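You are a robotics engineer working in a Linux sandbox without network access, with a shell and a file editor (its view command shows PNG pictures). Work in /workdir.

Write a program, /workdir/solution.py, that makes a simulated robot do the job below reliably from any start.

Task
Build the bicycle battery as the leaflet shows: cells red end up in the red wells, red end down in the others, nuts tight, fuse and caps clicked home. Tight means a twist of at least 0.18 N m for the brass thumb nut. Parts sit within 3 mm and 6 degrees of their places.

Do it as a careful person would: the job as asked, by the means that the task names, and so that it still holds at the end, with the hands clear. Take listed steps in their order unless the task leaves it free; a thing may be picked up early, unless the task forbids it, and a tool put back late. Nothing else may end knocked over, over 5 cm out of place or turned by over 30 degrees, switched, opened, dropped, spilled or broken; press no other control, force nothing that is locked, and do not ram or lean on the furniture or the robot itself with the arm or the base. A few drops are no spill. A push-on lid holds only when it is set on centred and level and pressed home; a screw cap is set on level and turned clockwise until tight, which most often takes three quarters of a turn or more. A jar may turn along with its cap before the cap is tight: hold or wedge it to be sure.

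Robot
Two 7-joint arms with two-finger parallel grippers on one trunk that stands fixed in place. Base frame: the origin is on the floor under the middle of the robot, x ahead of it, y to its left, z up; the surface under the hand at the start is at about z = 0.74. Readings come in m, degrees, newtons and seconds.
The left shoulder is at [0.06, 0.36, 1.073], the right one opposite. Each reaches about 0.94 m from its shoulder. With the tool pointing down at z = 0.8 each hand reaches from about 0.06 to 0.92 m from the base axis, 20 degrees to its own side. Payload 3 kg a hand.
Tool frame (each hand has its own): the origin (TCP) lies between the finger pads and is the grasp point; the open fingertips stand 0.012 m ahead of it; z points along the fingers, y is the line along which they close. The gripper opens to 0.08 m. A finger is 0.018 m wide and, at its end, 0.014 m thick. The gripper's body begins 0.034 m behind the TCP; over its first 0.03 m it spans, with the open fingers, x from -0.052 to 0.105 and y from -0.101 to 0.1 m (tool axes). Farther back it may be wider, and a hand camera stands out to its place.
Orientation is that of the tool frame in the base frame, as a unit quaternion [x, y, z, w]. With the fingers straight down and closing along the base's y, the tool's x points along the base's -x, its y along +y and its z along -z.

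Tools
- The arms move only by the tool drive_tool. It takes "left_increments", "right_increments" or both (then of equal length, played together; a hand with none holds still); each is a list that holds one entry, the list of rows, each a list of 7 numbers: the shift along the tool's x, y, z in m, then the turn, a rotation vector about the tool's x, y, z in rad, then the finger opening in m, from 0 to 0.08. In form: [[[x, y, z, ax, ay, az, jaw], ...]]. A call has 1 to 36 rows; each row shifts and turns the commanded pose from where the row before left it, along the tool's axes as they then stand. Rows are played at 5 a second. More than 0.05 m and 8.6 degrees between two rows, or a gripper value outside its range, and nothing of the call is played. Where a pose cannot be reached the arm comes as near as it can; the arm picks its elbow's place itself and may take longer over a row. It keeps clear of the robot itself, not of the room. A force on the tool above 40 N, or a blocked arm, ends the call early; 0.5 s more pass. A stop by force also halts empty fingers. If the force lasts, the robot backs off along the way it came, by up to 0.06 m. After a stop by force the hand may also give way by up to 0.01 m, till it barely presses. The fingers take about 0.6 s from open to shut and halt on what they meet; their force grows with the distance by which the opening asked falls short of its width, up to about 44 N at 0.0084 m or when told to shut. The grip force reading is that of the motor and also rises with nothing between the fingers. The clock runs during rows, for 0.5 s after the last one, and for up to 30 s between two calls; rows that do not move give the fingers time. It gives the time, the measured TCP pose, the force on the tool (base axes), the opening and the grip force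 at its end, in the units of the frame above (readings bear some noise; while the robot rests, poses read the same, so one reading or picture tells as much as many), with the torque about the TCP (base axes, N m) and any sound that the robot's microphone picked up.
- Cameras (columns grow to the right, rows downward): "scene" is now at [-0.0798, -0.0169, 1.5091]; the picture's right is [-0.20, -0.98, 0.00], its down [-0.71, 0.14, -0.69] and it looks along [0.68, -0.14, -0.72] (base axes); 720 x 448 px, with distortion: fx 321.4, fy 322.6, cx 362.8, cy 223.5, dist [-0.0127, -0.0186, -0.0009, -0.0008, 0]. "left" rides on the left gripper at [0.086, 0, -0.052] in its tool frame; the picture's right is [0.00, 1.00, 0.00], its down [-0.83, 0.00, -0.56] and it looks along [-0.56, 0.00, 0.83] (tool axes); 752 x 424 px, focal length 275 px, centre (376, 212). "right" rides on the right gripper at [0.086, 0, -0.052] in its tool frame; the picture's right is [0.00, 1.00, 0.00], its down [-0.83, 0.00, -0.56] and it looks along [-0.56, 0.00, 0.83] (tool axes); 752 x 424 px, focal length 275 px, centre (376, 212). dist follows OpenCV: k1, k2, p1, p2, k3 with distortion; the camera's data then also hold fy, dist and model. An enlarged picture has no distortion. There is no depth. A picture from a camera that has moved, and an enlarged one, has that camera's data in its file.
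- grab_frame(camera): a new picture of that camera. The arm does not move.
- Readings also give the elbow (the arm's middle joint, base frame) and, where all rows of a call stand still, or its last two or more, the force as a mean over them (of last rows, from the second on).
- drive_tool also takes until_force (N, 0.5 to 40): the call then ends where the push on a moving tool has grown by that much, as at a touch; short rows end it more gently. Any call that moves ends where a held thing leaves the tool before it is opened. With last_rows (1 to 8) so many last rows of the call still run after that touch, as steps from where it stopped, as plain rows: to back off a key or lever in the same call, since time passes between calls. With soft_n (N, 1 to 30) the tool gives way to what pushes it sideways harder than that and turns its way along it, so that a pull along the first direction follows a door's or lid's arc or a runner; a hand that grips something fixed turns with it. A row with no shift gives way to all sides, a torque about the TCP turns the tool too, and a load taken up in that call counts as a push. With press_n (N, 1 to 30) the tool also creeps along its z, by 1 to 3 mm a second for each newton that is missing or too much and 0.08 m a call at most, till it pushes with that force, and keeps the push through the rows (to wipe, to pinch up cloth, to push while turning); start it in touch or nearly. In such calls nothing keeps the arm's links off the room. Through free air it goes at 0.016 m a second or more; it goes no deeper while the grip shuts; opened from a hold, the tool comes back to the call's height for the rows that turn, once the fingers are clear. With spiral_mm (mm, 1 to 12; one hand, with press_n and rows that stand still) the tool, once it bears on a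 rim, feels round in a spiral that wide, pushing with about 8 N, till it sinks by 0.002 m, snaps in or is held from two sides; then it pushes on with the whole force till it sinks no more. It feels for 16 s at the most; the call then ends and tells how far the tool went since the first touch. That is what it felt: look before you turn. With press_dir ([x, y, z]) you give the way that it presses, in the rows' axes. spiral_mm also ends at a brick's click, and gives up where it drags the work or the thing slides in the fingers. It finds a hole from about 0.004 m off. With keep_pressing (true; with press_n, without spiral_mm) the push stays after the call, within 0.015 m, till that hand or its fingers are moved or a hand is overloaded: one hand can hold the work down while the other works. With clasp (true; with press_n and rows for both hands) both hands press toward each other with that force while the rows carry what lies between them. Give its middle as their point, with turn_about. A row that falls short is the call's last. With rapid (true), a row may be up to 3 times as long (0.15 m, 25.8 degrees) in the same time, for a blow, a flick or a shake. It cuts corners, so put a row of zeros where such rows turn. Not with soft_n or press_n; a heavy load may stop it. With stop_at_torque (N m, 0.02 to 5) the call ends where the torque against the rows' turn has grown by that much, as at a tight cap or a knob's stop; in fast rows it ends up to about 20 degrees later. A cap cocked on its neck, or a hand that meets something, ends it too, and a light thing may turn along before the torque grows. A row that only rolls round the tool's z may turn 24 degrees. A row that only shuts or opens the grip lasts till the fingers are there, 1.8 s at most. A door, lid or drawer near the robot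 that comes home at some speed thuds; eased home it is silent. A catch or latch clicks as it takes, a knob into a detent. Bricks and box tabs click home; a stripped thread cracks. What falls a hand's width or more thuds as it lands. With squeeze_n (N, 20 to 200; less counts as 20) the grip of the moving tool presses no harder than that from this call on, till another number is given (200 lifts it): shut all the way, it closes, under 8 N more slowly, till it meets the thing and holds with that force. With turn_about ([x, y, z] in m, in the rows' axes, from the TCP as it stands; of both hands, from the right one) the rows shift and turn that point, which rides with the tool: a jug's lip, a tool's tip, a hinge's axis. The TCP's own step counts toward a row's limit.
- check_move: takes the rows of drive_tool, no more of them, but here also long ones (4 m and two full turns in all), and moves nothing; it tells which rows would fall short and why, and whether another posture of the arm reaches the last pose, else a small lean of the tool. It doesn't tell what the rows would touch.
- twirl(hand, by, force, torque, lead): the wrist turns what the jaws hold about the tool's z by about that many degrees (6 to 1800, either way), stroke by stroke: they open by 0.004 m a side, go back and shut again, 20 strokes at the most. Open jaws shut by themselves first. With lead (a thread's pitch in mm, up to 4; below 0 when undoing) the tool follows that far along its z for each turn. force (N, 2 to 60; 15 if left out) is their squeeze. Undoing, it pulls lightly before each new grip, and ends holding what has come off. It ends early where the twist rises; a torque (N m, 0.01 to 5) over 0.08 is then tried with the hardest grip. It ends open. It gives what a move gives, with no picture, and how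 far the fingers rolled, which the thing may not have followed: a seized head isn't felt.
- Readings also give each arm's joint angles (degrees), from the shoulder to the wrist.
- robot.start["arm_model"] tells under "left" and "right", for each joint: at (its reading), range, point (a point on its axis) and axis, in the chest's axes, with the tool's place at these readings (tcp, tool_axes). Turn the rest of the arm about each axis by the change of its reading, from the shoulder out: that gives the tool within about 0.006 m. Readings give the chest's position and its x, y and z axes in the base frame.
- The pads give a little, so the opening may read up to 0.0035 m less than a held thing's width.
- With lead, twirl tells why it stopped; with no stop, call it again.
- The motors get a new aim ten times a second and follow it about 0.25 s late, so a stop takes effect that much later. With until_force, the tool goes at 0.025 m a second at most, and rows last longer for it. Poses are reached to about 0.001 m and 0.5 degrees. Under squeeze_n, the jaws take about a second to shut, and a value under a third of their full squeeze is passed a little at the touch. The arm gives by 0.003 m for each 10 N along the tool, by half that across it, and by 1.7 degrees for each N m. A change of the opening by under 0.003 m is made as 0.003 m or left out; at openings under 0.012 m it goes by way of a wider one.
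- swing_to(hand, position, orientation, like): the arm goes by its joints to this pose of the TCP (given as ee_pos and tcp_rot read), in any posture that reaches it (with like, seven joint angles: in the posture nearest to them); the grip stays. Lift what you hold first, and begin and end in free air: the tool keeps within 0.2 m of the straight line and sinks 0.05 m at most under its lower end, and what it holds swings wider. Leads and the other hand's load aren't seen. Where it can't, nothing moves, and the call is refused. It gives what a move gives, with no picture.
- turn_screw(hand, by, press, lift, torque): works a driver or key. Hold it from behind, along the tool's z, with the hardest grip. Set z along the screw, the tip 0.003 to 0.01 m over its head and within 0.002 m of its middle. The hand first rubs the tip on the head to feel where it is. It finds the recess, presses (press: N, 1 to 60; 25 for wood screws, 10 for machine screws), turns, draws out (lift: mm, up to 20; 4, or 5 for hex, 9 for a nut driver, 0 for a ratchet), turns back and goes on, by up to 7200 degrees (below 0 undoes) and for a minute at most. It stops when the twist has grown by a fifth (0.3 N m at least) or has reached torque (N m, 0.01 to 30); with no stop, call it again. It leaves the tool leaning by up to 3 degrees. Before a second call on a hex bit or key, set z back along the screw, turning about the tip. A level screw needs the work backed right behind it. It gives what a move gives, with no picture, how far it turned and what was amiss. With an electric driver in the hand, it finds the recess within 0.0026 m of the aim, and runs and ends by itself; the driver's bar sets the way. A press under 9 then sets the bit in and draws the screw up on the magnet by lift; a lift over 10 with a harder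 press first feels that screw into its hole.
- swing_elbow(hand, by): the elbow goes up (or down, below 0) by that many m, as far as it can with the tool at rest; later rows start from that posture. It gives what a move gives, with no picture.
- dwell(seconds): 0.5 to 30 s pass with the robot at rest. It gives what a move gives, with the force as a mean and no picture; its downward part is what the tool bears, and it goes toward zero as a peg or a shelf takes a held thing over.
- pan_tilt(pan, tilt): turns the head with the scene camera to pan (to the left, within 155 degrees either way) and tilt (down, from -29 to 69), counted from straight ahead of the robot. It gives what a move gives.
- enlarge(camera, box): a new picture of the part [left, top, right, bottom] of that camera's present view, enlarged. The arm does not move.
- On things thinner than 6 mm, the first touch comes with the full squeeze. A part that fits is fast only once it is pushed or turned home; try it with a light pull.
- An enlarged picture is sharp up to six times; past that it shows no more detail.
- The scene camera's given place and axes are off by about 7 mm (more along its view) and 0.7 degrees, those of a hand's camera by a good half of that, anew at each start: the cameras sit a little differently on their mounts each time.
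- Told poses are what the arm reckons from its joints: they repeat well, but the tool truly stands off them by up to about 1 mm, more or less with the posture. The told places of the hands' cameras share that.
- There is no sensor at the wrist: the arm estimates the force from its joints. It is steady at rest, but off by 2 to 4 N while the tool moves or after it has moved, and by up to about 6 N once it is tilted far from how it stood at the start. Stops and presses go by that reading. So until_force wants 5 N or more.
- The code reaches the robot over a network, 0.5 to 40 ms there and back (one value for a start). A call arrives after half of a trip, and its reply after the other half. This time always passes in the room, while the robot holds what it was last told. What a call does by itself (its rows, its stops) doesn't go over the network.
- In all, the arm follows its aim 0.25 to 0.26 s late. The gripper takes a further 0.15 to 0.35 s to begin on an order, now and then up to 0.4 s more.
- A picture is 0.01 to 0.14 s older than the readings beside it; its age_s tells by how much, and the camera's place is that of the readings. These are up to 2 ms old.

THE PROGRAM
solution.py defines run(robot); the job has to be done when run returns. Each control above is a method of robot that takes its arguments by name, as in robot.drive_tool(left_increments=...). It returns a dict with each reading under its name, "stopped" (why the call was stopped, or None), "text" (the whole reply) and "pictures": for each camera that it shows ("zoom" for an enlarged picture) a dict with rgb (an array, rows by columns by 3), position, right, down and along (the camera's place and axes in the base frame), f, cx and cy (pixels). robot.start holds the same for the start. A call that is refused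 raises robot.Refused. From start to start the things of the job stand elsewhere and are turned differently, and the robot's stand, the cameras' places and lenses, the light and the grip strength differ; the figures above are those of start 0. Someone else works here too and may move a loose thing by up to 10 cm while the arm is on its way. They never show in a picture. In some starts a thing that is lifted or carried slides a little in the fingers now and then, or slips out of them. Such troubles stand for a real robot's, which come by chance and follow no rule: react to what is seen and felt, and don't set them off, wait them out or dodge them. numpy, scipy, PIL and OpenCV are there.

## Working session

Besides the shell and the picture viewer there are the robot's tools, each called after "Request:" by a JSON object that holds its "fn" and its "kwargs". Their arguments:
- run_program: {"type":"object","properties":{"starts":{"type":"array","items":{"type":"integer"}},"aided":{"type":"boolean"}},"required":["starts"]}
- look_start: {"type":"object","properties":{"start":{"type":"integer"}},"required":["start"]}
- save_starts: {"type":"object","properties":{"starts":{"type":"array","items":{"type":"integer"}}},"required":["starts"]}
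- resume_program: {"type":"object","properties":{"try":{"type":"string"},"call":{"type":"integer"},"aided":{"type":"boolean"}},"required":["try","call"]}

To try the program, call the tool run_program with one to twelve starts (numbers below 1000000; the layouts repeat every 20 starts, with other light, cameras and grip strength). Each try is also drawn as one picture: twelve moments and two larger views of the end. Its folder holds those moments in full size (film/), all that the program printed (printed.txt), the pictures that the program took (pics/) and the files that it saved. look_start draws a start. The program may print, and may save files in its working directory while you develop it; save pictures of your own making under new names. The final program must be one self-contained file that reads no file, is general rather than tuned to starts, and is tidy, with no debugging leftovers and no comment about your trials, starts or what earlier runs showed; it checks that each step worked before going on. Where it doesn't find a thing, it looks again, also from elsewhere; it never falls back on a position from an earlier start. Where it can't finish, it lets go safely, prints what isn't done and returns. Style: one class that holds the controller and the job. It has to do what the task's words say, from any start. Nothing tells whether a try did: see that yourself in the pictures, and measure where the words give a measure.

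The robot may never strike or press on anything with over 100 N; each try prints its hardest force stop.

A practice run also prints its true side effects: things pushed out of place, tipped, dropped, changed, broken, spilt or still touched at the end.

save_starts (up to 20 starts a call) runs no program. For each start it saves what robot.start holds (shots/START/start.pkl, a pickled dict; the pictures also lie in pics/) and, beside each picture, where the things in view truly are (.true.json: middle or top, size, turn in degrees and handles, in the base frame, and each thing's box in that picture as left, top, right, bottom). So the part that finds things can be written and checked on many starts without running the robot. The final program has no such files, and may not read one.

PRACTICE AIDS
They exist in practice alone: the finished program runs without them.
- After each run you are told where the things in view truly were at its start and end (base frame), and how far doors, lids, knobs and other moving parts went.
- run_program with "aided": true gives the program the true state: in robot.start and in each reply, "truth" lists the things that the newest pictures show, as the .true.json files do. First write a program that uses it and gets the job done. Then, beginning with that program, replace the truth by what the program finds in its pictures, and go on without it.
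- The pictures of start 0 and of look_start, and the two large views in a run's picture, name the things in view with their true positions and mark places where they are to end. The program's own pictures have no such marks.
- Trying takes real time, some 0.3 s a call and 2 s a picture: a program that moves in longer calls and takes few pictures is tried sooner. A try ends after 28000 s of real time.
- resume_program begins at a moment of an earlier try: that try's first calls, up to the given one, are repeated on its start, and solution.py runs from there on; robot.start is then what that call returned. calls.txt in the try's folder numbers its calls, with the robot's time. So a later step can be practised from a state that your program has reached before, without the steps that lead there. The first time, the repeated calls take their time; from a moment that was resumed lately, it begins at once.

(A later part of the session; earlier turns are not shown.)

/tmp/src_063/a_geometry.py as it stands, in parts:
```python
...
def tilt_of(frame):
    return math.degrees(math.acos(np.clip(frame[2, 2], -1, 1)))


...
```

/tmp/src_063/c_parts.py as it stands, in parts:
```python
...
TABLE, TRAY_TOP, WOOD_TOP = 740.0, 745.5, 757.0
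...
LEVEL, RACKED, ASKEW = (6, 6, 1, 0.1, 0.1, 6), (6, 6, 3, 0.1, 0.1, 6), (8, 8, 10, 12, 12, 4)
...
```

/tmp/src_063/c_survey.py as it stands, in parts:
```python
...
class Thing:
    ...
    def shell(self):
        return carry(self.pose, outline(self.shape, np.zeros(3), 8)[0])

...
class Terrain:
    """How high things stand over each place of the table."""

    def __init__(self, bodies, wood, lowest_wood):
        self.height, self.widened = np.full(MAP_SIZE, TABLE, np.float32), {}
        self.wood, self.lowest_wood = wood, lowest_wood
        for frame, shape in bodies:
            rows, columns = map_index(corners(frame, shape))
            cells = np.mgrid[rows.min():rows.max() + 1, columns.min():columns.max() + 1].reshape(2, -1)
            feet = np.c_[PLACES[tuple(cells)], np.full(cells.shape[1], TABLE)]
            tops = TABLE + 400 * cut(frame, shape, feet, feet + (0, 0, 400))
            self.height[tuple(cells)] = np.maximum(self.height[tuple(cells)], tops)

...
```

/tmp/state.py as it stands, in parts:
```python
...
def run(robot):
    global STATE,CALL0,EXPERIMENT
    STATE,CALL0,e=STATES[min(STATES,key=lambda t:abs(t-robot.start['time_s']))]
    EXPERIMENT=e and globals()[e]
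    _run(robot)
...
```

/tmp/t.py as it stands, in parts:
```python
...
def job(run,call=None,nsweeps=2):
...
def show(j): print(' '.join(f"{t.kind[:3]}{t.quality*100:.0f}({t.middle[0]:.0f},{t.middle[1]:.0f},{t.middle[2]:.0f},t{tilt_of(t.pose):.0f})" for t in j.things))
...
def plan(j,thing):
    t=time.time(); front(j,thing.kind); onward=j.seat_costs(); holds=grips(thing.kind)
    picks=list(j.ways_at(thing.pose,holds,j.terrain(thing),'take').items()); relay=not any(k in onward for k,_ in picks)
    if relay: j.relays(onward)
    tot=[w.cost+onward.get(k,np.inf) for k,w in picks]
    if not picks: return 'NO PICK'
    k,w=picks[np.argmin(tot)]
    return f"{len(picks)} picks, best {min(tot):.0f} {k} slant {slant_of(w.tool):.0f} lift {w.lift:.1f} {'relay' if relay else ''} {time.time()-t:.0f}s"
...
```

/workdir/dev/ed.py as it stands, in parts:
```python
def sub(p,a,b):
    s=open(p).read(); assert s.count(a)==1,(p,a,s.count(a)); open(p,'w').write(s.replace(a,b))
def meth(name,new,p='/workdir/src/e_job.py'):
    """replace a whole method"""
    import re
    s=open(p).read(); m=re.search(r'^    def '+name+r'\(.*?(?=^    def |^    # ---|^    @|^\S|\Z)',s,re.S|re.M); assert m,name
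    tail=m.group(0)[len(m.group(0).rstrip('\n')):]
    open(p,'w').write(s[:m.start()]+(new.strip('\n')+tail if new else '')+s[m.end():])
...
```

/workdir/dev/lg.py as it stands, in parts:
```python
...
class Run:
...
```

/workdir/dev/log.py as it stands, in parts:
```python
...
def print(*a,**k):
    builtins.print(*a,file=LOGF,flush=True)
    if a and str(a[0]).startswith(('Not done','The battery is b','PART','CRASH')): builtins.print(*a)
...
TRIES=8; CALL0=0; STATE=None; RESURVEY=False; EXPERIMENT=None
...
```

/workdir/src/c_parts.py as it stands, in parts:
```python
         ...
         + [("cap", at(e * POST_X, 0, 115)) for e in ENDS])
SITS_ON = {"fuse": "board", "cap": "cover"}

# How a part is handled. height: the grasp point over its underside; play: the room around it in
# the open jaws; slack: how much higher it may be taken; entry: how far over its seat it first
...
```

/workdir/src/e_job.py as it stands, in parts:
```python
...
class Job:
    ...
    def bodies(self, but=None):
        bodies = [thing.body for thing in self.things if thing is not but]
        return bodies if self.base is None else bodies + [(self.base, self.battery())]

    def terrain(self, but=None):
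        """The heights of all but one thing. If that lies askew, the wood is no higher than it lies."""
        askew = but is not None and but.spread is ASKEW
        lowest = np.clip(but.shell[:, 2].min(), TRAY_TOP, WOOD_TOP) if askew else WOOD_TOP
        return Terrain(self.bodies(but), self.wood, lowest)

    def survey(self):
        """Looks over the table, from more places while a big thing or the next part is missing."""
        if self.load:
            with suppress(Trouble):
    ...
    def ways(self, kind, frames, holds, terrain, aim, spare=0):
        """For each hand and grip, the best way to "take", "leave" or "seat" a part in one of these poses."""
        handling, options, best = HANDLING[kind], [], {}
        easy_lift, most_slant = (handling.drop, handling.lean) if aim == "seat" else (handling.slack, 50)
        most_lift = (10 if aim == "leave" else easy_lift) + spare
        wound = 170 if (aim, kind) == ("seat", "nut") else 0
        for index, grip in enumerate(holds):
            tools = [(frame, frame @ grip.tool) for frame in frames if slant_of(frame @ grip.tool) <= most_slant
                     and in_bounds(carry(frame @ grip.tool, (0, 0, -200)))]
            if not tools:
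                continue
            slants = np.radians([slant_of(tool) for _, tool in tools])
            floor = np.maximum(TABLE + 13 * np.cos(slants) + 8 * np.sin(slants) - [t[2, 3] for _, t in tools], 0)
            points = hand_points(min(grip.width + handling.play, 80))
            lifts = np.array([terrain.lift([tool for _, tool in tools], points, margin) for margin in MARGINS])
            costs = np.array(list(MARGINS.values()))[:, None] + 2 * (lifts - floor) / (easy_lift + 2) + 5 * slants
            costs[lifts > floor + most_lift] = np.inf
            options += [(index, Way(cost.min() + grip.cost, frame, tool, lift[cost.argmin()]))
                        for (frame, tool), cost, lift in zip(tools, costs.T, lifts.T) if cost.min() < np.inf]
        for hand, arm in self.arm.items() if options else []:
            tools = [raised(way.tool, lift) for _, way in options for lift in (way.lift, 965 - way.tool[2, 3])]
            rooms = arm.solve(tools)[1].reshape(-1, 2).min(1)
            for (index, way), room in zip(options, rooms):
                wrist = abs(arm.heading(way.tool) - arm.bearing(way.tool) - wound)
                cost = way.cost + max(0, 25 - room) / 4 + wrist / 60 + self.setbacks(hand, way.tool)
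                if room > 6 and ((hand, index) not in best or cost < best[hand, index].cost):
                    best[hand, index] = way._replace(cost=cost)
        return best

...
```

View /workdir/v/a.png

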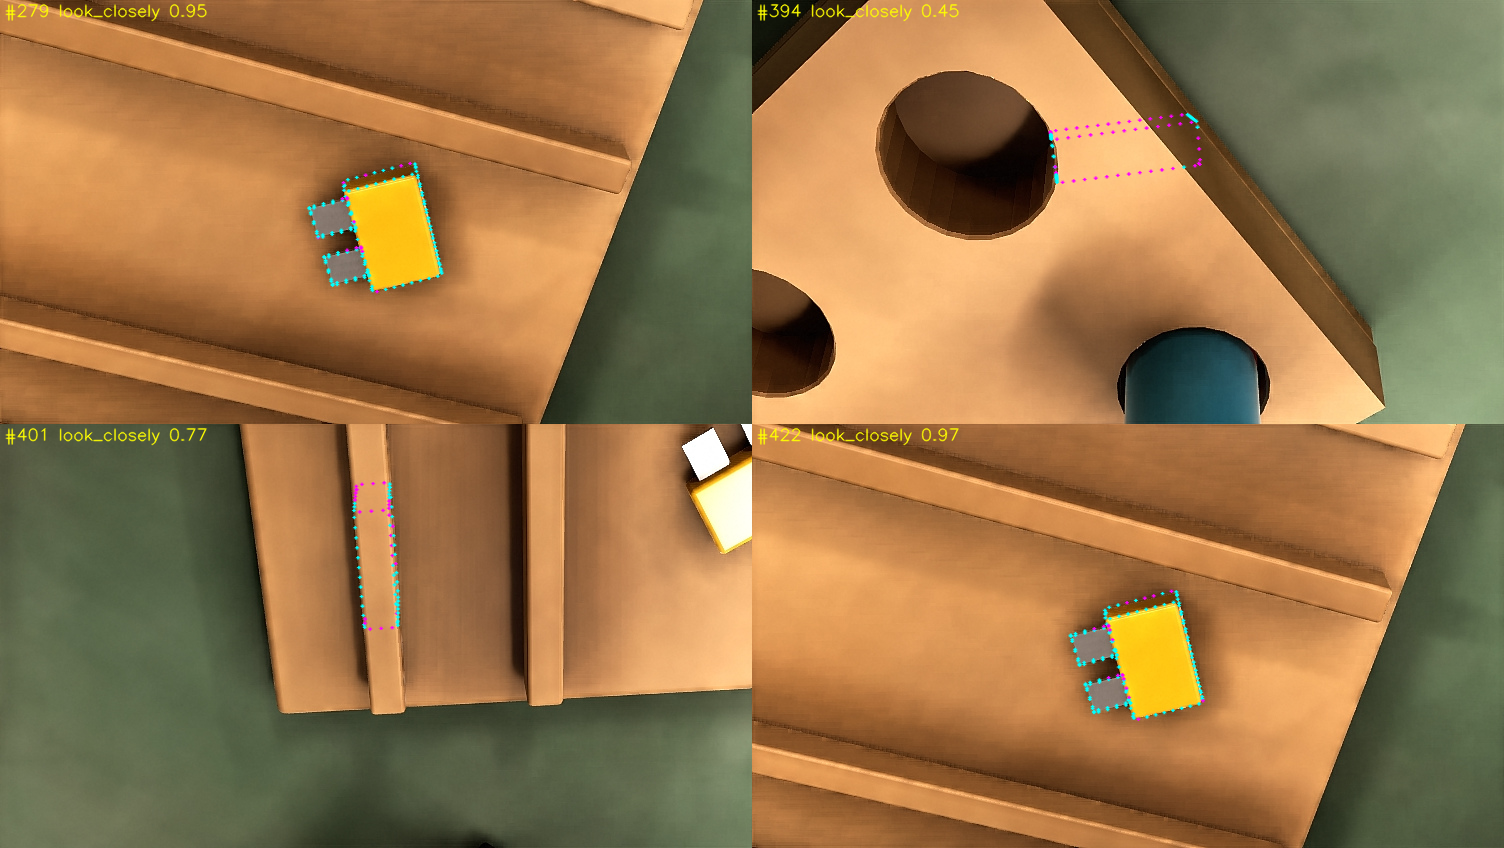

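```bash
cd /workdir; cat dev/ed.py dev/states.py; grep -n '"holder", "board"' src/*.py | cut -c1-170; grep -n "Terrain(" src/*.py | cut -c1-170
```

```text
def sub(p,a,b):
    s=open(p).read(); assert s.count(a)==1,(p,a,s.count(a)); open(p,'w').write(s.replace(a,b))
def meth(name,new,p='/workdir/src/e_job.py'):
    """replace a whole method"""
    import re
    s=open(p).read(); m=re.search(r'^    def '+name+r'\(.*?(?=^    def |^    # ---|^    @|^\S|\Z)',s,re.S|re.M); assert m,name
    tail=m.group(0)[len(m.group(0).rstrip('\n')):]
    open(p,'w').write(s[:m.start()]+(new.strip('\n')+tail if new else '')+s[m.end():])
G='/workdir/src/a_geometry.py'; V='/workdir/src/b_view.py'; S='/workdir/src/c_survey.py'; P='/workdir/src/c_parts.py'; J='/workdir/src/e_job.py'; A='/workdir/src/d_arm.py'
"""python3 dev/states.py RUN:CALL[:EXPERIMENT] ... -> /tmp/state.py"""
import sys; args=sys.argv[1:]; sys.argv=['x']; exec(open('/workdir/dev/lg.py').read())
out={}
for a in args:
    run,call,*e=a.split(':'); R=Run(run); call=int(call)
    t=[l for l in open(R.dir+'/calls.txt') if l.split()[0]==str(call)][0].split()[1]
    out[float(t)]=(base64.b64encode(R.state(call)),call,e[0] if e else None); print(R.dir,call,t)
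open('/tmp/state.py','w').write('\nSTATES=%r\n'%out+'''_run=run
def run(robot):
    global STATE,CALL0,EXPERIMENT
    STATE,CALL0,e=STATES[min(STATES,key=lambda t:abs(t-robot.start['time_s']))]
    EXPERIMENT=e and globals()[e]
    _run(robot)
''')
src/c_survey.py:92:    if kind in ("holder", "board"):
src/e_job.py:257:            if not any(missing[kind] for kind in ("leaflet", "base", "cover", "holder", "board", self.todo[0][0])):
src/e_job.py:280:            top.remove([thing.body for thing in known if thing.kind not in ("holder", "board", "cover")])
src/e_job.py:526:        on_edge = kind in ("holder", "board") and tilt_of(thing.pose) > 60
src/e_job.py:242:        return Terrain(self.bodies(but), self.wood, lowest)
src/e_job.py:576:            around = Terrain([other.body for other in [battery, *self.things] if other is not one], self.wood, WOOD_TOP)
```

```bash
cd /workdir; cat dev/log.py
```

```text
import pickle, sys, time, traceback, builtins
LOGF=open('log.txt','w')
def print(*a,**k):
    builtins.print(*a,file=LOGF,flush=True)
    if a and str(a[0]).startswith(('Not done','The battery is b','PART','CRASH')): builtins.print(*a)
np.set_printoptions(precision=2, suppress=True, linewidth=220)
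LENS = np.array([[0, -0.8290, -0.5592, 86], [1, 0, 0, 0], [0, -0.5592, 0.8290, -52], [0, 0, 0, 1]])
LOG={'views':[],'fits':[],'states':[]}; CALLS=[0]; QUIET=[False]
_fit=fit
def fit(views,shape,guess,spread,reach,bodies=(),axes=np.eye(4),mount_spread=None):
    r=_fit(views,shape,guess,spread,reach,bodies,axes,mount_spread)
    if not QUIET[0]:
        f=sys._getframe(1)
        while f.f_code.co_name in('locate','best_of','<listcomp>','<genexpr>') or f.f_code.co_name=='fit_mount': f=f.f_back
        LOG['fits'].append(dict(tag=f.f_code.co_name,views=[v.n for v in views],shape=[tuple(p) for p in shape],guess=guess,pose=r.pose,support=r.support,count=r.count,spread=tuple(spread),reach=reach,axes=axes,mount=views[0].mount,bodies=[(a,[tuple(p) for p in b]) for a,b in bodies]))
        d=twist(inv(guess)@r.pose)
        print(f"      fit#{len(LOG['fits'])-1} {f.f_code.co_name} v{views[-1].n} s={r.support:.2f} n={r.count} d={r.pose[:3,3]-guess[:3,3]} r={d[3:]}")
    return r
class Counting:
    def __init__(s,r): s.r=r; s.start=r.start; s.Refused=r.Refused; CALLS[0]=CALL0
    def __getattr__(s,n):
        def call(**k):
            CALLS[0]+=1
            try: return getattr(s.r,n)(**k)
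            except s.Refused as e: print('   REFUSED',n,e); raise
        return call
KEEP=('mount','calibrated','out','base','wood','free','jaw','inland')
class Dev(Job):
    def p(s,*a): print(f"[{s.reading['time_s']:.0f}s c{CALLS[0]}]",*a)
    def picture(s,hand,window=None):
        v=super().picture(hand,window); v.n=len(LOG['views']); d=dict(v.__dict__)
        d['rgb']=cv2.imencode('.jpg',v.rgb.astype(np.uint8),[cv2.IMWRITE_JPEG_QUALITY,96,cv2.IMWRITE_JPEG_SAMPLING_FACTOR,cv2.IMWRITE_JPEG_SAMPLING_FACTOR_444])[1]; d['call']=CALLS[0]; d['tag']=sys._getframe(2).f_code.co_name
        LOG['views'].append(d); return v
    def note(s,reply):
        super().note(reply)
        t=[l for l in reply['text'].split('\n') if l and not l.startswith(('left_','right_','chest','head','time_s','right joints','left joints','stopped in row','stops so far'))]
        if t: print('      >>',[l[:200] for l in t])
    def play(s,h,poses,**k):
        ok=super().play(h,poses,**k); f=sys._getframe(1)
        while f.f_code.co_name in('move','roll','set_jaw'): f=f.f_back
        if not ok or k: print(f"      play c{CALLS[0]} {f.f_code.co_name} {h} ok={ok} {k} z={s.tcp(h)[2,3]:.1f} err={s.tcp(h)[:3,3]-poses[-1][:3,3]} rot={twist(inv(poses[-1])@s.tcp(h))[3:]} F={s.reading[h+'_contact_force']} T={s.reading[h+'_ft_torque']} jaw={s.opening(h):.1f}/{s.reading[h+'_gripper_force']:.0f}N {str(s.reading['stopped'])[:90]}")
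        return ok
    def unwind(s,h):
        q=s.reading[h+'_joint angles']; c=CALLS[0]; super().unwind(h)
        if CALLS[0]>c: s.p('   swing',h,q,'->',s.reading[h+'_joint angles'])
    def identify(s):
        QUIET[0]=True; t=time.process_time()
        try: m=super().identify()
        finally: QUIET[0]=False
        s.p(f'identify {time.process_time()-t:.0f}s missing',dict(+m),'base',None if s.base is None else (s.base[:2,3],round(yaw_of(s.base),1)))
        print('      '+' '.join(f"{t.kind[:3]}{t.quality*100:.0f}({t.middle[0]:.0f},{t.middle[1]:.0f})" for t in s.things)); s.snap('identify'); return m
    def calibrate(s):
        super().calibrate(); s.p('calibrated',{h:np.r_[m[:3,3],twist(inv(LENS)@m)[3:]] for h,m in s.mount.items()}); s.snap('calibrated')
    def grasp(s,h,thing,grip):
        s.p('GRASP',thing.kind,h,'at',thing.middle,'tilt %.0f slant %.0f'%(tilt_of(thing.pose),slant_of(s.tcp(h))),'grip',twist(grip.tool)[:3],'q',np.round(s.reading[h+'_joint angles'])); super().grasp(h,thing,grip)
    def insert(s,way,step):
        s.p('INSERT',step[0],step[1][:2,3],'cost %.1f lift %.1f slant %.0f'%(way.cost,way.lift,slant_of(way.tool)),'held',(s.load.pose@at(z=HANDLING[step[0]].height))[:3,3]); super().insert(way,step)
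    def let_go(s):
        l=s.load
        if l: a=np.array(s.reading[l.hand+'_ft_torque'])
        super().let_go()
        if l and l.kind=='nut': print('      >> twist %.2f'%(a[2]-s.reading[l.hand+'_ft_torque'][2]),a-s.reading[l.hand+'_ft_torque'],'yaw %.1f'%yaw_of(s.base))
    def leave_edge(s,h):
        a=s.tcp(h); c=CALLS[0]; super().leave_edge(h); d=s.inland[map_index(a[:3,3])]
        s.p('   EDGE %.0f'%d,(s.tcp(h)-a)[:3,3])
    def make_room(s,thing):
        b=s.base; s.p('ROOM',thing.kind,thing.middle); r=super().make_room(thing); s.p('   slid',r,(s.base-b)[:2,3]); return r
    def nudge(s,thing):
        s.snap('nudge'); s.p('NUDGE',thing.kind,thing.middle); r=super().nudge(thing); s.p('   nudged',r); return r
    def take(s):
        if any(t.spread is ASKEW for t in s.loose()) and 'holder'!=s.todo[0][0]!='board': s.p('STRAYS',[(round(t.quality,2),t.middle.round().tolist(),round(tilt_of(t.pose))) for t in s.loose() if t.spread is ASKEW]); s.snap('stray')
        super().take()
    def set_down(s,*a):
        s.p('SET DOWN',s.load.kind); super().set_down(*a); s.snap('set down')
    def confirm(s,h,step):
        super().confirm(h,step); s.p('DONE' if not s.load else 'TOOK BACK',step[0],len(s.built),'base',s.base[:2,3],round(yaw_of(s.base),1)); s.snap('done '+step[0])
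    def snap(s,tag):
        st={k:getattr(s,k) for k in KEEP}; st.update(things=[(t.kind,t.pose,t.spread is ASKEW) for t in s.things],built=[[x is b for x in STEPS].index(True) for b in s.built],load=s.load and tuple(s.load))
        import zlib
        LOG['states'].append((CALLS[0],tag,zlib.compress(pickle.dumps(st))))
    def restore(s,blob):
        import zlib,base64
        st=pickle.loads(zlib.decompress(base64.b64decode(blob)))
        for k in KEEP: setattr(s,k,st.get(k,np.full(MAP_SIZE,200.)))
        s.things=[Thing(k,p,ASKEW if a else LEVEL) for k,p,a in st['things']]; s.built=[STEPS[i] for i in st['built']]; s.todo=[x for i,x in enumerate(STEPS) if i not in st['built']]
        s.load=st['load'] and Load(*st['load'])
        if abs(s.mount['left'][0,3])<20: s.mount={h:LENS@m for h,m in s.mount.items()}; s.calibrated=False
        first=[True]; survey=s.survey
        def skip():
            if first[0] and (s.loose() or s.load) and not RESURVEY: first[0]=False; s.mapped=True
            else: survey()
        s.survey=skip
TRIES=8; CALL0=0; STATE=None; RESURVEY=False; EXPERIMENT=None
def run(robot):
    j=Dev(Counting(robot)); t=time.time()
    if STATE: j.restore(STATE)
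    try: EXPERIMENT(j) if EXPERIMENT else j.run()
    except Exception: print('CRASH',traceback.format_exc())
    finally: pickle.dump(LOG,open('log.pkl','wb')); j.p('END real %.0fs cpu %.0fs'%(time.time()-t,time.process_time()))
```

```bash
cd /workdir; cat > /tmp/e.py <<'E'
exec(open('/workdir/dev/ed.py').read())
sub(P,'SITS_ON = {"fuse": "board", "cap": "cover"}\n','SITS_ON = {"fuse": "board", "cap": "cover"}\nPLATES = ("holder", "board")\n')
sub(S,'    if kind in ("holder", "board"):\n','    if kind in PLATES and tilt_of(frame) < 60:\n')
sub(J,'("leaflet", "base", "cover", "holder", "board", self.todo[0][0])','("leaflet", "base", "cover", *PLATES, self.todo[0][0])')
sub(J,'not in ("holder", "board", "cover")','not in ("cover", *PLATES)')
sub(J,'kind in ("holder", "board") and tilt_of','kind in PLATES and tilt_of')
sub(J,'if other is not one], self.wood, WOOD_TOP)','if other is not one], self.wood)')
meth('terrain','''
    def terrain(self, but=None):
        """The heights of all but one thing. If that lies askew, the wood is no higher than it lies."""
        if but is None or but.spread is not ASKEW:
            return Terrain(self.bodies(but), self.wood)
        lowest = max(but.shell[:, 2].min(), TABLE)
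        return Terrain(self.bodies(but), self.wood, np.clip(lowest, TRAY_TOP, WOOD_TOP),
                       TABLE if but.kind in PLATES else lowest)
''')
sub(S,'''    """How high things stand over each place of the table."""

    def __init__(self, bodies, wood, lowest_wood):''','''    """How high things stand over each place of the table. The ground is what the part at hand lies on."""

    def __init__(self, bodies, wood, lowest_wood=WOOD_TOP, ground=TABLE):''')
sub(S,'self.wood, self.lowest_wood = wood, lowest_wood','self.wood, self.lowest_wood, self.ground = wood, lowest_wood, ground')
sub(J,'''            floor = np.maximum(TABLE + 13 * np.cos(slants) + 8 * np.sin(slants) - [t[2, 3] for _, t in tools], 0)
''','''            tips = [tool[2, 3] for _, tool in tools] - 13 * np.cos(slants) - 8 * np.sin(slants)
            floor = np.maximum(terrain.ground - tips, 0)
''')
E
python3 /tmp/e.py; ./mk; cp dev/oj.py /tmp/t.py; cat >> /tmp/t.py <<'E'
R=Run('064_start1012'); print([(c,t) for c,t,b in R.states][-12:])
j=job('064_start1012',608); show(j); f=[t for t in j.things if t.kind=='fuse'][0]; print(f.spread is ASKEW, plan(j,f))
R=Run('064_start1005'); print([(c,t) for c,t,b in R.states][-22:])
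E
python3 /tmp/t.py
```

```text
[(496, 'done board'), (516, 'identify'), (519, 'nudge'), (544, 'identify'), (570, 'identify'), (601, 'identify'), (608, 'nudge'), (626, 'identify'), (646, 'identify'), (666, 'identify'), (670, 'nudge'), (688, 'identify')]
lea100(892,-42,873,t57) cov100(653,-426,793,t0) blu100(593,85,780,t0) red100(674,153,779,t0) blu100(645,214,779,t0) blu100(662,257,779,t0) blu100(708,238,779,t0) red100(507,-31,751,t90) red100(741,173,750,t90) cap100(387,-180,747,t0) cap100(521,54,747,t0) nut100(386,-130,746,t0) nut100(427,75,746,t0) fus100(506,-289,752,t94)
True 35 picks, best 64 ('left', 5) slant 4 lift 10.7 relay 3s
[(457, 'set down'), (486, 'done spacer'), (515, 'identify'), (539, 'done holder'), (567, 'identify'), (590, 'identify'), (607, 'identify'), (628, 'identify'), (645, 'identify'), (662, 'identify'), (679, 'identify'), (703, 'identify'), (722, 'identify'), (743, 'identify'), (763, 'identify'), (780, 'identify'), (797, 'identify'), (816, 'identify'), (840, 'identify'), (857, 'identify'), (876, 'identify'), (893, 'identify')]
```

```bash
cd /workdir; cat > dev/only.py <<'E'

class Stop(Exception): pass
def only(kind):
    def ex(j):
        global TRIES; TRIES=14
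        j.todo=[x for x in j.todo if x[0]==kind]+[x for x in j.todo if x[0]!=kind]
        cf=j.confirm
        def confirm(h,step): cf(h,step); raise Stop
        j.confirm=confirm; j.astray=True
        j.survey()
        try: j.run()
        except Stop: print('PART DONE')
    return ex
xfuse,xboard,xspacer,xcap,xnut,xholder,xcover=map(only,'fuse board spacer cap nut holder cover'.split())
E
python3 dev/states.py 064_start1012:601:xfuse 064_start1005:567:xboard; ./mk dev/log.py dev/only.py /tmp/state.py; awk '/DROPPED cap/{f=1} f' runs/064_start1018/log.txt | grep -E "^[a-z ]+: |NUDGE|ROOM|DROPPED|GRASP|SET DOWN|INSERT|DONE" | cut -c1-170 | head -40
```

```text
/workdir/runs/064_start1012 601 990.8
/workdir/runs/064_start1005 567 1012.5
[2123s c1236] DROPPED cap near [ 688.47 -127.88  898.28]
cap: the battery is not where it was seen
[2259s c1340] GRASP cap right at [578.53 -74.88 747.34] tilt 0 slant 0 grip [ 0.  0. 14.] q [ 15.  39.  12. 115. -17.  28.  10.]
[2263s c1343] INSERT cap [21.  0.] cost 3.0 lift 0.0 slant 0 held [ 0.24 -0.17  0.55]
[2278s c1356] DONE cap 12 base [ 819.79 -147.6 ] -151.6
[2287s c1358] NUDGE cap [673.3  -71.84 747.05]
cap: it had to be pushed into the open
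[2410s c1434] NUDGE cap [ 673.7  -113.51  746.86]
cap: it had to be pushed into the open
[2535s c1510] NUDGE cap [ 641.07 -144.8   746.96]
cap: it had to be pushed into the open
[2665s c1588] NUDGE cap [ 605.76 -161.39  747.22]
cap: it had to be pushed into the open
[2805s c1672] NUDGE cap [ 566.12 -172.16  747.48]
cap: it had to be pushed into the open
[2921s c1746] NUDGE cap [ 595.27 -199.72  747.38]
cap: it had to be pushed into the open
[3065s c1827] NUDGE cap [ 636.37 -189.78  746.3 ]
cap: it had to be pushed into the open
[3201s c1904] NUDGE cap [ 597.64 -191.11  747.19]
cap: it had to be pushed into the open
```

Request:
{"fn": "resume_program", "kwargs": {"try": "064_start1012", "call": 601, "aided": true}}

```text
start 1012: the program ran to its end; ended at 1503 s after 351 calls; force stops 1, the hardest at 236 N; side effects: none; picture: runs/065_start1012/film.png
truly, at the start (base frame, m): battery base middle [0.586, -0.131, 0.801], turned 49.0 degrees; lithium cell middle [0.611, 0.129, 0.78], turned -112.0 degrees; lithium cell middle [0.662, 0.257, 0.78], turned -112.0 degrees; lithium cell middle [0.674, 0.153, 0.78], turned -112.0 degrees; lithium cell middle [0.645, 0.215, 0.78], turned -112.0 degrees; lithium cell middle [0.657, 0.111, 0.78], turned -112.0 degrees; lithium cell middle [0.708, 0.239, 0.78], turned -112.0 degrees; lithium cell middle [0.628, 0.172, 0.78], turned -112.0 degrees; lithium cell middle [0.64, 0.068, 0.78], turned -112.0 degrees; lithium cell middle [0.691, 0.196, 0.78], turned -112.0 degrees; lithium cell middle [0.594, 0.086, 0.78], turned -112.0 degrees; cell holder middle [0.402, -0.378, 0.746], turned 96.0 degrees; contact board middle [0.561, -0.35, 0.765], turned -90.0 degrees; battery cover middle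 [0.653, -0.425, 0.797], turned -86.0 degrees; spacer tube middle [0.476, -0.06, 0.758], turned 99.0 degrees; spacer tube middle [0.433, 0.144, 0.758], turned -49.0 degrees
truly, at the end (base frame, m): battery base middle [0.585, -0.131, 0.801], turned 50.0 degrees; lithium cell middle [0.559, -0.142, 0.783], turned -122.0 degrees; lithium cell middle [0.662, 0.257, 0.78], turned -112.0 degrees; lithium cell middle [0.674, 0.153, 0.78], turned -112.0 degrees; lithium cell middle [0.645, 0.215, 0.78], turned -112.0 degrees; lithium cell middle [0.508, -0.031, 0.751], turned -129.0 degrees; lithium cell middle [0.708, 0.239, 0.78], turned -112.0 degrees; lithium cell middle [0.741, 0.173, 0.75], turned -72.0 degrees; lithium cell middle [0.594, 0.086, 0.78], turned -111.0 degrees; cell holder middle [0.585, -0.13, 0.812], turned -130.0 degrees; contact board middle [0.585, -0.131, 0.826], turned 50.0 degrees; battery cover middle [0.653, -0.425, 0.797], turned -86.0 degrees; spacer tube middle [0.537, -0.187, 0.788], turned 73.0 degrees; blade fuse middle [0.509, -0.293, 0.751], turned -151.0 degrees; brass thumb nut middle [0.427, 0.075, 0.746], turned -84.0 degrees; brass thumb nut middle [0.385, -0.13, 0.746], turned -140.0 degrees
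Not done: 1 x fuse, 3 x red cell, 4 x blue cell, 1 x cover, 2 x nut, 2 x cap
```

Request:
{"fn": "resume_program", "kwargs": {"try": "064_start1005", "call": 567, "aided": true}}

```text
start 1005: the program ran to its end; ended at 2384 s after 650 calls; force stops 0; side effects: bp board was dropped, not set down; bp cell9 was dropped, not set down; bp cell2 was dropped, not set down; bp cell0 was dropped, not set down; picture: runs/066_start1005/film.png
truly, at the start (base frame, m): 
truly, at the end (base frame, m): 
PART DONE
```

```bash
cd /workdir; grep -v "fit#" runs/065_start1012/log.txt | cut -c1-330 | head -50; grep -E "^[a-z ]+: |NUDGE|ROOM|GRASP|SET DOWN|INSERT|DONE" runs/066_start1005/log.txt | cut -c1-150
```

```text
[1003s c621] identify 9s missing {} base (array([ 585.32, -131.04]), 49.7)
      lea59(885,-41) cov79(653,-425) blu93(594,86) blu86(644,215) red82(674,153) blu73(662,257) blu70(708,239) red84(507,-31) red81(741,173) cap96(521,54) nut92(385,-130) cap91(387,-181) nut90(426,74) fus55(505,-295)
      play c631 lower right ok=True {'until_force': 10} z=784.3 err=[ 0.22  1.23 -1.04] rot=[ 0.04  0.24 -0.09] F=[-0.9, -1.9, 1.0] T=[0.23, -0.03, 0.09] jaw=31.1/0N None
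      play c633 lower right ok=False {'until_force': 7} z=769.3 err=[0.51 0.09 8.38] rot=[-0.2  -0.11 -0.09] F=[-2.3, -1.0, 1.9] T=[0.2, -0.3, 0.02] jaw=31.1/0N stopped in row 6 (right hand): the force on the tool changed by as much as was asked; the 
fuse: something is in the way
[1057s c646]    swing right [7.6, -44.3, -26.2, 121.8, -18.2, 99.1, 15.3] -> [-35.1, -37.6, -0.7, 122.9, -0.4, 94.7, -5.9]
[1060s c654] identify 9s missing {} base (array([ 584.81, -131.38]), 49.7)
      lea58(885,-41) cov80(652,-426) blu89(594,86) blu82(645,215) red80(674,153) blu75(662,258) blu71(708,239) red84(507,-30) red83(741,173) cap96(521,54) cap94(386,-181) nut93(384,-130) nut87(426,74) fus64(506,-295)
      play c660 lower left ok=True {'until_force': 10} z=785.9 err=[-0.92  0.15  1.34] rot=[ 0.25  0.43 -0.22] F=[-1.5, 2.0, 0.5] T=[-0.19, -0.14, 0.11] jaw=31.0/0N None
      play c663 lower left ok=False {'until_force': 7} z=769.5 err=[ 0.78 -1.69  8.18] rot=[-0.1  -0.1   0.03] F=[-1.3, 0.1, 2.2] T=[-0.15, -0.14, 0.1] jaw=31.0/0N stopped in row 7 (left hand): the force on the tool changed by as much as was asked; the c
fuse: something is in the way
[1101s c681] identify 9s missing {} base (array([ 585.29, -131.13]), 49.8)
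      lea60(884,-41) cov77(653,-427) blu90(593,86) blu85(644,215) red83(674,153) blu71(708,239) blu69(661,257) red85(507,-31) red81(741,174) cap96(521,54) nut93(385,-131) cap92(387,-181) nut87(426,74) fus72(507,-291)
      play c687 lower right ok=True {'until_force': 10} z=785.4 err=[-1.11  0.85  0.91] rot=[-0.21 -0.13 -0.28] F=[-2.0, -2.5, 2.4] T=[0.29, -0.21, 0.01] jaw=31.3/0N None
      play c689 lower right ok=False {'until_force': 7} z=769.2 err=[0.6  0.4  7.41] rot=[ 0.3  -0.11  0.36] F=[-1.9, -1.3, 3.5] T=[0.07, -0.12, -0.06] jaw=31.3/0N stopped in row 7 (right hand): the force on the tool changed by as much as was asked; the 
fuse: something is in the way
[1143s c708] identify 8s missing {} base (array([ 584.6 , -131.29]), 49.5)
      lea61(892,-42) cov77(653,-426) blu89(594,86) blu85(645,215) red79(675,153) blu72(709,239) blu70(662,257) red86(507,-30) red79(742,173) cap96(522,54) nut92(385,-130) nut87(427,75) cap85(386,-181) fus66(507,-290)
[1155s c710]    swing right [-26.5, 22.5, 51.1, 67.5, -6.5, 123.8, 23.8] -> [9.5, 16.4, 1.7, 67.4, 5.7, 123.7, 13.0]
[1162s c713] NUDGE fuse [ 508.64 -289.7   743.9 ]
[1162s c713]    nudged False
[1162s c713] ROOM fuse [ 508.64 -289.7   743.9 ]
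[1162s c713]    slid False [0. 0.]
fuse: no hand can take it
[1172s c730] identify 8s missing {} base (array([ 584.99, -131.41]), 49.7)
      lea58(886,-41) cov76(652,-426) blu91(594,86) blu86(646,215) red81(675,153) blu75(663,258) blu73(709,239) red89(508,-30) red85(742,174) cap96(522,55) cap95(386,-181) nut94(385,-130) nut87(427,75) fus65(620,54)
fuse: it is not where it was seen
[1198s c744]    swing right [12.7, -46.6, -29.0, 122.0, -20.7, 100.3, 18.2] -> [-35.2, -37.8, -1.0, 123.4, -0.5, 94.4, -6.1]
[1201s c752] identify 8s missing {} base (array([ 585.32, -131.91]), 49.8)
      lea58(886,-41) cov82(653,-426) blu92(594,86) blu86(645,215) red81(674,153) blu71(662,258) blu71(709,239) red82(508,-30) red81(742,174) cap96(522,54) nut95(385,-131) nut88(427,74) cap85(386,-181) fus71(507,-291)
[1224s c757]    swing left [38.1, 63.9, 36.4, 50.2, -33.7, 73.8, 36.7] -> [55.0, 56.9, 0.5, 48.4, -0.3, 74.4, 25.9]
      play c761 lower left ok=True {'until_force': 10} z=786.1 err=[-0.25  0.15  0.61] rot=[-0.16  0.08 -0.18] F=[-1.5, 0.1, -0.1] T=[0.13, -0.12, 0.06] jaw=31.0/0N None
      play c764 lower left ok=False {'until_force': 7} z=769.8 err=[ 0.65 -0.41  8.61] rot=[ 0.33 -0.01 -0.07] F=[-2.3, 1.9, 0.7] T=[-0.18, -0.11, 0.15] jaw=31.0/0N stopped in row 7 (left hand): the force on the tool changed by as much as was asked; the c
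fuse: something is in the way
[1255s c782] identify 8s missing {} base (array([ 585.35, -131.01]), 49.7)
      lea59(886,-41) cov83(653,-426) blu92(594,85) blu84(645,214) red79(674,153) blu71(662,257) blu69(709,238) red86(508,-31) red85(741,173) cap96(522,54) nut93(385,-130) nut90(426,74) cap88(387,-181) fus71(507,-291)
      play c787 lower right ok=True {'until_force': 10} z=786.9 err=[-0.16  0.22  0.44] rot=[-0.04 -0.24  0.14] F=[-0.9, -3.6, -0.1] T=[0.32, -0.06, 0.06] jaw=31.3/0N None
      play c789 lower right ok=False {'until_force': 7} z=770.1 err=[0.72 0.27 8.83] rot=[-0.21  0.02 -0.48] F=[-2.3, -1.0, 0.0] T=[-0.03, -0.3, 0.07] jaw=31.3/0N stopped in row 7 (right hand): the force on the tool changed by as much as was asked; the 
fuse: something is in the way
[1288s c793]    swing left [3.9, -43.3, -24.4, 121.9, -16.7, 98.7, 13.0] -> [-35.2, -37.4, -0.8, 122.5, -0.6, 95.2, -6.2]
[1297s c810] identify 8s missing {} base (array([ 585.07, -130.96]), 49.7)
      lea54(888,-41) cov77(653,-426) blu92(593,86) red81(674,153) blu77(645,215) blu69(662,257) blu67(708,239) red86(741,173) red81(507,-30) cap96(521,54) nut94(385,-130) nut87(426,75) cap85(385,-181) fus63(541,-421)
fuse: it is not where it was seen
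[1320s c830] identify 9s missing {} base (array([ 585.37, -131.51]), 49.7)
      lea60(886,-42) cov78(653,-426) blu93(594,85) blu82(645,214) red79(675,153) blu75(709,238) blu73(663,257) red85(508,-31) red83(742,173) cap95(522,54) nut93(385,-130) nut91(427,75) cap89(387,-181) fus44(517,-307)
[1331s c832]    swing right [-18.8, 19.7, 39.1, 67.3, -2.8, 123.6, 20.5] -> [9.6, 16.7, 1.3, 66.9, 5.7, 124.1, 13.0]
fuse: it is not where it was seen
[1350s c852] identify 9s missing {} base (array([ 585.47, -130.89]), 49.7)
      lea60(884,-41) cov75(653,-425) blu93(593,86) blu84(644,215) red81(674,153) blu76(662,258) blu72(708,239) red89(507,-30) red80(741,174) cap95(521,54) nut93(385,-130) cap89(387,-180) nut88(426,74) fus58(506,-296)
[1373s c857]    swing left [36.4, 67.3, 43.8, 48.3, -41.2, 76.6, 38.5] -> [55.8, 57.8, 0.2, 46.5, -0.3, 76.3, 25.8]
[1041s c592] NUDGE board [ 668.02 -234.43  764.18]
[1041s c592] ROOM board [ 668.02 -234.43  764.18]
board: there was no room around it
[1087s c618] NUDGE board [ 667.1  -234.64  763.9 ]
board: it had to be pushed into the open
[1170s c662] NUDGE board [ 650.5  -208.98  763.81]
[1170s c662] ROOM board [ 650.5  -208.98  763.81]
board: no hand can take it
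[1348s c741] NUDGE board [ 642.76 -163.88  767.87]
[1348s c741] ROOM board [ 642.76 -163.88  767.87]
board: no hand can take it
[1520s c820] NUDGE board [ 650.42 -208.67  763.97]
[1520s c820] ROOM board [ 650.42 -208.67  763.97]
board: no hand can take it
[1584s c858] NUDGE board [ 647.55 -193.96  764.48]
[1584s c858] ROOM board [ 647.55 -193.96  764.48]
board: no hand can take it
[1762s c937] NUDGE board [ 812.23 -385.55  796.46]
[1762s c937] ROOM board [ 812.23 -385.55  796.46]
board: no hand can take it
[1938s c1016] NUDGE board [ 661.41 -180.14  751.15]
[1938s c1016] ROOM board [ 661.41 -180.14  751.15]
board: no hand can take it
[2113s c1091] NUDGE board [ 672.34 -213.84  743.56]
[2113s c1091] ROOM board [ 672.34 -213.84  743.56]
board: no hand can take it
[2301s c1170] NUDGE board [ 645.23 -205.04  773.85]
board: it had to be pushed into the open
[2358s c1199] GRASP board right at [ 647.69 -212.44  749.77] tilt 14 slant 14 grip [ 0.  0. 21.] q [-13.  50.  31.  98. -31.  56. -78.]
[2362s c1202] INSERT board [0. 0.] cost 0.4 lift 0.0 slant 0 held [0.22 0.03 0.9 ]
[2384s c1217] DONE board 7 base [666.91 -94.63] -176.4
PART DONE
```

```bash
cd /workdir; grep -v "fit#" runs/065_start1012/log.txt | cut -c1-330 | tail -n +51 | grep -v "^      lea"; grep -n -i "236\|stopped" runs/065_start1012/calls.txt | tail -8 | cut -c1-250; grep -n "fit#" runs/065_start1012/log.txt | head -24 | cut -c1-120
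```

```text
      play c860 lower left ok=True {'until_force': 10} z=786.4 err=[ 0.38 -0.93 -0.03] rot=[-0.16  0.06 -0.01] F=[-0.5, 2.1, 0.8] T=[-0.23, -0.08, 0.09] jaw=31.1/0N None
      play c862 lower left ok=False {'until_force': 7} z=771.3 err=[ 0.22 -1.6   8.8 ] rot=[0.35 0.01 0.23] F=[-2.4, -0.6, 0.5] T=[0.13, -0.12, 0.22] jaw=31.1/0N stopped in row 7 (left hand): the force on the tool changed by as much as was asked; the c
fuse: something is in the way
[1395s c880] identify 9s missing {} base (array([ 585.52, -131.51]), 49.7)
      play c885 lower right ok=True {'until_force': 10} z=787.6 err=[-0.27  0.57  0.07] rot=[ 0.12  0.33 -0.17] F=[-1.4, -0.1, 1.9] T=[0.12, -0.27, 0.06] jaw=31.0/0N None
      play c887 lower right ok=False {'until_force': 7} z=768.9 err=[0.64 0.1  5.9 ] rot=[-0.06 -0.12 -0.2 ] F=[-2.9, -1.1, 3.0] T=[0.2, -0.52, -0.05] jaw=31.0/0N stopped in row 7 (right hand): the force on the tool changed by as much as was asked; the 
fuse: something is in the way
[1428s c891]    swing left [5.5, -43.7, -25.2, 121.7, -17.4, 99.1, 14.1] -> [-35.1, -37.5, -0.7, 122.7, -0.9, 95.1, -5.7]
[1437s c908] identify 8s missing {} base (array([ 585.49, -130.95]), 49.7)
fuse: it is not where it was seen
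[1461s c928] identify 9s missing {} base (array([ 584.82, -130.92]), 49.7)
      play c930 travel left ok=False {} z=975.6 err=[-99.07  10.51  75.65] rot=[0.89 4.51 3.69] F=[-1.6, 0.8, 1.5] T=[-0.01, -0.11, -0.01] jaw=30.8/0N stopped in row 14 (left hand): the force on the tool passed its limit at 236 N (the readin
fuse: the left arm didn't get there
[1482s c940]    swing left [-10.4, 21.7, 36.5, 64.6, -0.8, 122.9, 26.4] -> [14.7, 18.6, 1.6, 64.6, 8.5, 123.3, 19.2]
[1487s c949] identify 8s missing {} base (array([ 585.3 , -131.21]), 49.7)
fuse: it is not where it was seen
Not done: 1 x fuse, 3 x red cell, 4 x blue cell, 1 x cover, 2 x nut, 2 x cap
[1503s c952] END real 491s cpu 162s
145:145 236.4 s drive_tool
146:146 236.4 s enlarge
147:147 236.6 s enlarge
236:236 375.6 s drive_tool
3:      fit#0 locate_battery v14 s=0.86 n=771 d=[-0.07 -0.18 -0.15] r=[-0.03  0.01 -0.07]
4:      fit#1 locate_battery v14 s=0.91 n=312 d=[-0.07 -0.01  0.02] r=[0.01 0.   0.09]
5:      fit#2 find_on_seat v15 s=0.33 n=93 d=[-0.67 -1.04  0.71] r=[-0.13 -0.17  0.05]
6:      fit#3 find_on_seat v15 s=0.20 n=117 d=[ 0.55  0.73 -0.7 ] r=[ 0.11  0.04 -0.02]
7:      fit#4 find_on_seat v15 s=0.17 n=109 d=[-0.47 -0.16  0.18] r=[ 1.1  -0.73 -2.49]
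8:      fit#5 find_on_seat v15 s=0.22 n=101 d=[ 1.03 -0.17  0.14] r=[ 2.2  -5.26  5.77]
9:      fit#6 find_on_seat v15 s=0.39 n=97 d=[ 1.61 -1.51  0.26] r=[-6.35 -1.9  -7.66]
10:      fit#7 find_on_seat v15 s=0.20 n=103 d=[0.25 0.63 0.36] r=[ 1.48 -0.89  0.91]
11:      fit#8 inspect v16 s=0.27 n=134 d=[-4.2   3.01  0.56] r=[ 0.   -1.78 -0.  ]
12:      fit#9 inspect v16 s=0.23 n=113 d=[1.41 1.47 0.17] r=[0.   0.81 0.  ]
13:      fit#10 inspect v16 s=0.66 n=116 d=[0.72 2.07 1.91] r=[-0.    2.4  -0.01]
14:      fit#11 inspect v16 s=0.26 n=129 d=[ 2.35 -0.19  0.76] r=[ 0.    1.82 -0.  ]
15:      fit#12 inspect v16 s=0.24 n=134 d=[-3.01  0.52  0.48] r=[ 0.   -1.64 -0.  ]
16:      fit#13 inspect v16 s=0.12 n=133 d=[-1.33  0.92 -0.05] r=[ 0.  -4.1 -0. ]
17:      fit#14 inspect v16 s=0.11 n=119 d=[-0.23 -2.55 -0.01] r=[0.   0.29 0.  ]
18:      fit#15 inspect v16 s=0.21 n=112 d=[-0.3  -3.46  0.01] r=[ 0.01  1.38 -0.  ]
19:      fit#16 inspect v16 s=0.63 n=116 d=[-6.57  1.33  1.71] r=[-0.    2.59 -0.01]
20:      fit#17 inspect v16 s=0.66 n=116 d=[-2.21 -3.03  1.72] r=[-0.    2.57 -0.01]
21:      fit#18 inspect v16 s=0.25 n=137 d=[0.8  0.47 0.2 ] r=[-0.    1.13 -0.  ]
22:      fit#19 inspect v16 s=0.19 n=144 d=[ 0.98 -0.94  0.03] r=[-0.   -1.06 -0.  ]
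23:      fit#20 inspect v16 s=0.25 n=144 d=[-0.28  0.78  0.01] r=[ 0.  -2.4 -0. ]
24:      fit#21 inspect v16 s=0.23 n=133 d=[2.03 0.11 0.41] r=[ 0.   -0.87 -0.  ]
25:      fit#22 inspect v16 s=0.17 n=123 d=[-0.54  0.86 -0.24] r=[ 0.   0.9 -0. ]
26:      fit#23 inspect v16 s=0.11 n=122 d=[-1.18 -2.05  0.17] r=[ 0.   -3.05 -0.  ]
```

```bash
cd /workdir; grep -n -A3 "c928\]" runs/065_start1012/log.txt | cut -c1-400; grep -n -A3 "c930 travel" runs/065_start1012/log.txt | cut -c1-600; sed -n 925,936p runs/065_start1012/calls.txt; ls runs/065_start1012/film; cat runs/065_start1012/printed.txt | tail -5; cat src/d_arm.py
```

```text
444:[1461s c928] identify 9s missing {} base (array([ 584.82, -130.92]), 49.7)
445-      lea57(886,-41) cov77(653,-425) blu93(594,86) blu83(645,214) red80(675,153) blu73(662,257) blu71(709,239) red90(508,-31) red84(742,173) cap96(522,54) nut90(384,-130) nut90(426,76) cap86(387,-181) fus47(848,517)
446-      play c930 travel left ok=False {} z=975.6 err=[-99.07  10.51  75.65] rot=[0.89 4.51 3.69] F=[-1.6, 0.8, 1.5] T=[-0.01, -0.11, -0.01] jaw=30.8/0N stopped in row 14 (left hand): the force on the tool passed its limit at 236 N (the readin
447-fuse: the left arm didn't get there
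446:      play c930 travel left ok=False {} z=975.6 err=[-99.07  10.51  75.65] rot=[0.89 4.51 3.69] F=[-1.6, 0.8, 1.5] T=[-0.01, -0.11, -0.01] jaw=30.8/0N stopped in row 14 (left hand): the force on the tool passed its limit at 236 N (the readin
447-fuse: the left arm didn't get there
448-[1482s c940]    swing left [-10.4, 21.7, 36.5, 64.6, -0.8, 122.9, 26.4] -> [14.7, 18.6, 1.6, 64.6, 8.5, 123.3, 19.2]
449-[1487s c949] identify 8s missing {} base (array([ 585.3 , -131.21]), 49.7)
925 1461.5 s enlarge
926 1461.5 s enlarge
927 1461.5 s enlarge
928 1461.5 s enlarge
929 1472.6 s drive_tool
930 1475.9 s drive_tool
931 1478.8 s drive_tool
932 1478.8 s grab_frame
933 1478.8 s enlarge
934 1478.8 s enlarge
935 1478.9 s enlarge
936 1478.9 s enlarge
00_0s.png
01_53s.png
02_111s.png
03_168s.png
04_258s.png
05_334s.png
06_476s.png
07_605s.png
08_860s.png
09_1071s.png
10_1406s.png
11_1503s.png
Not done: 1 x fuse, 3 x red cell, 4 x blue cell, 1 x cover, 2 x nut, 2 x cap
# -------------------------------------------------------------------------------------- the arms


class Arm:
    """The kinematics of one arm, from the robot's own model of it."""

    def __init__(self, model, chest):
        self.rest = np.array(model["at"], float)
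        self.limits = np.array(model["range"], float)
        self.points = carry(chest, 1000 * np.array(model["point"]))
        self.axes = np.array(model["axis"]) @ chest[:3, :3].T
        self.axes /= np.linalg.norm(self.axes, axis=1, keepdims=True)
        self.tool = pose(1000 * np.array(model["tcp"]))
        self.tool[:3, :3] = Rotation.from_matrix(np.array(model["tool_axes"]).T).as_matrix()
        self.tool = chest @ self.tool
        self.shoulder = self.points[0]
        self.senses = np.sign(self.axes[[0, 6], 2])

    def forward(self, joints):
        """For rows of joint angles: the tool's poses and the joints' points and axes."""
        turn, shift = np.tile(np.eye(3), (len(joints), 1, 1)), np.zeros((len(joints), 3))
        points, axes = [], []
        for point, axis, angle in zip(self.points, self.axes, (joints - self.rest).T):
            points.append(turn @ point + shift)
            axes.append(turn @ axis)
            turn = turn @ Rotation.from_rotvec(angle[:, None] * axis, degrees=True).as_matrix()
            shift = points[-1] - turn @ point
        tools = np.tile(np.eye(4), (len(joints), 1, 1))
        tools[:, :3, :3], tools[:, :3, 3] = turn, shift
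        return tools @ self.tool, np.stack(points, 1), np.stack(axes, 1)

    def bearing(self, tcp):
        return math.degrees(math.atan2(tcp[1, 3] - self.shoulder[1], tcp[0, 3] - self.shoulder[0]))

    def heading(self, tcp):
        """The tool's yaw, counted the way that the wrist can turn to it."""
        middle = self.bearing(tcp) + self.senses[1] * self.limits[6].mean()
        return middle + wrap(yaw_of(tcp) - middle)

    def rolls(self, joints):
        """By how many degrees the wrist can still roll anticlockwise (below 0) and clockwise."""
        return np.sort(self.senses[1] * (joints[6] - self.limits[6]))

    def solve(self, goals):
        """Easy postures for the goals, and by how many degrees each keeps off the joints' limits."""
        goals = np.array(goals)
        joints = np.array([[self.senses[0] * self.bearing(g), 25, 0, 105, 0, 45,
                            self.senses[1] * (self.heading(g) - self.bearing(g))] for g in goals])
        low, high = self.limits[:, 0].copy(), self.limits[:, 1]
        low[3] = 28
        for ease in [0.3] * 24 + [0] * 6:
            tools, points, axes = self.forward(joints)
            turn = Rotation.from_matrix(goals[:, :3, :3] @ tools[:, :3, :3].transpose(0, 2, 1)).as_rotvec()
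            miss = np.c_[(goals - tools)[:, :3, 3] / 300, turn]
            slope = np.concatenate([np.cross(axes, tools[:, None, :3, 3] - points) / 300, axes], 2)
            wish = np.maximum(low + 35 - joints, 0) - np.maximum(joints - high + 35, 0)
            wish = ease * np.radians(2 * wish - joints * (0, 0, 1, 0, 0.5, 0, 0))
            pull = np.linalg.solve(slope.transpose(0, 2, 1) @ slope + 0.003 * np.eye(6),
                                   (miss - np.einsum("nj,njk->nk", wish, slope))[..., None])
            step = np.degrees(wish + (slope @ pull)[..., 0])
            joints += step / np.maximum(np.abs(step).max(1, keepdims=True) / 20, 1)
            joints = np.clip(joints, low, high)
        room = np.minimum(joints - low, high - joints).min(1)
        return joints, np.where(np.linalg.norm(miss, axis=1) < 0.004, room, -1.0)

    def drawn_in(self, tcp):
        """The same attitude of the tool, at a distance from the shoulder at which the arm moves freely."""
        out = tcp[:2, 3] - self.shoulder[:2]
        return at(*(out * (560 / norm(out) - 1))) @ tcp

    def path(self, start, goal, step, turn=8.4):
        """Poses from start to goal, a row apart."""
        first, last = self.heading(start), self.heading(goal)
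        leaning = at(yaw=-first) @ start
        lean = twist(inv(leaning) @ at(yaw=-last) @ goal)[3:]
        shift = goal[:3, 3] - start[:3, 3]
        count = max(1, math.ceil(max(norm(shift) / step, (abs(last - first) + norm(lean)) / turn)))
        poses = []
        for share in np.arange(1, count + 1) / count:
            poses.append(at(yaw=first + share * (last - first)) @ leaning @ pose(turn=share * lean))
            poses[-1][:3, 3] = start[:3, 3] + share * shift
        return poses
```

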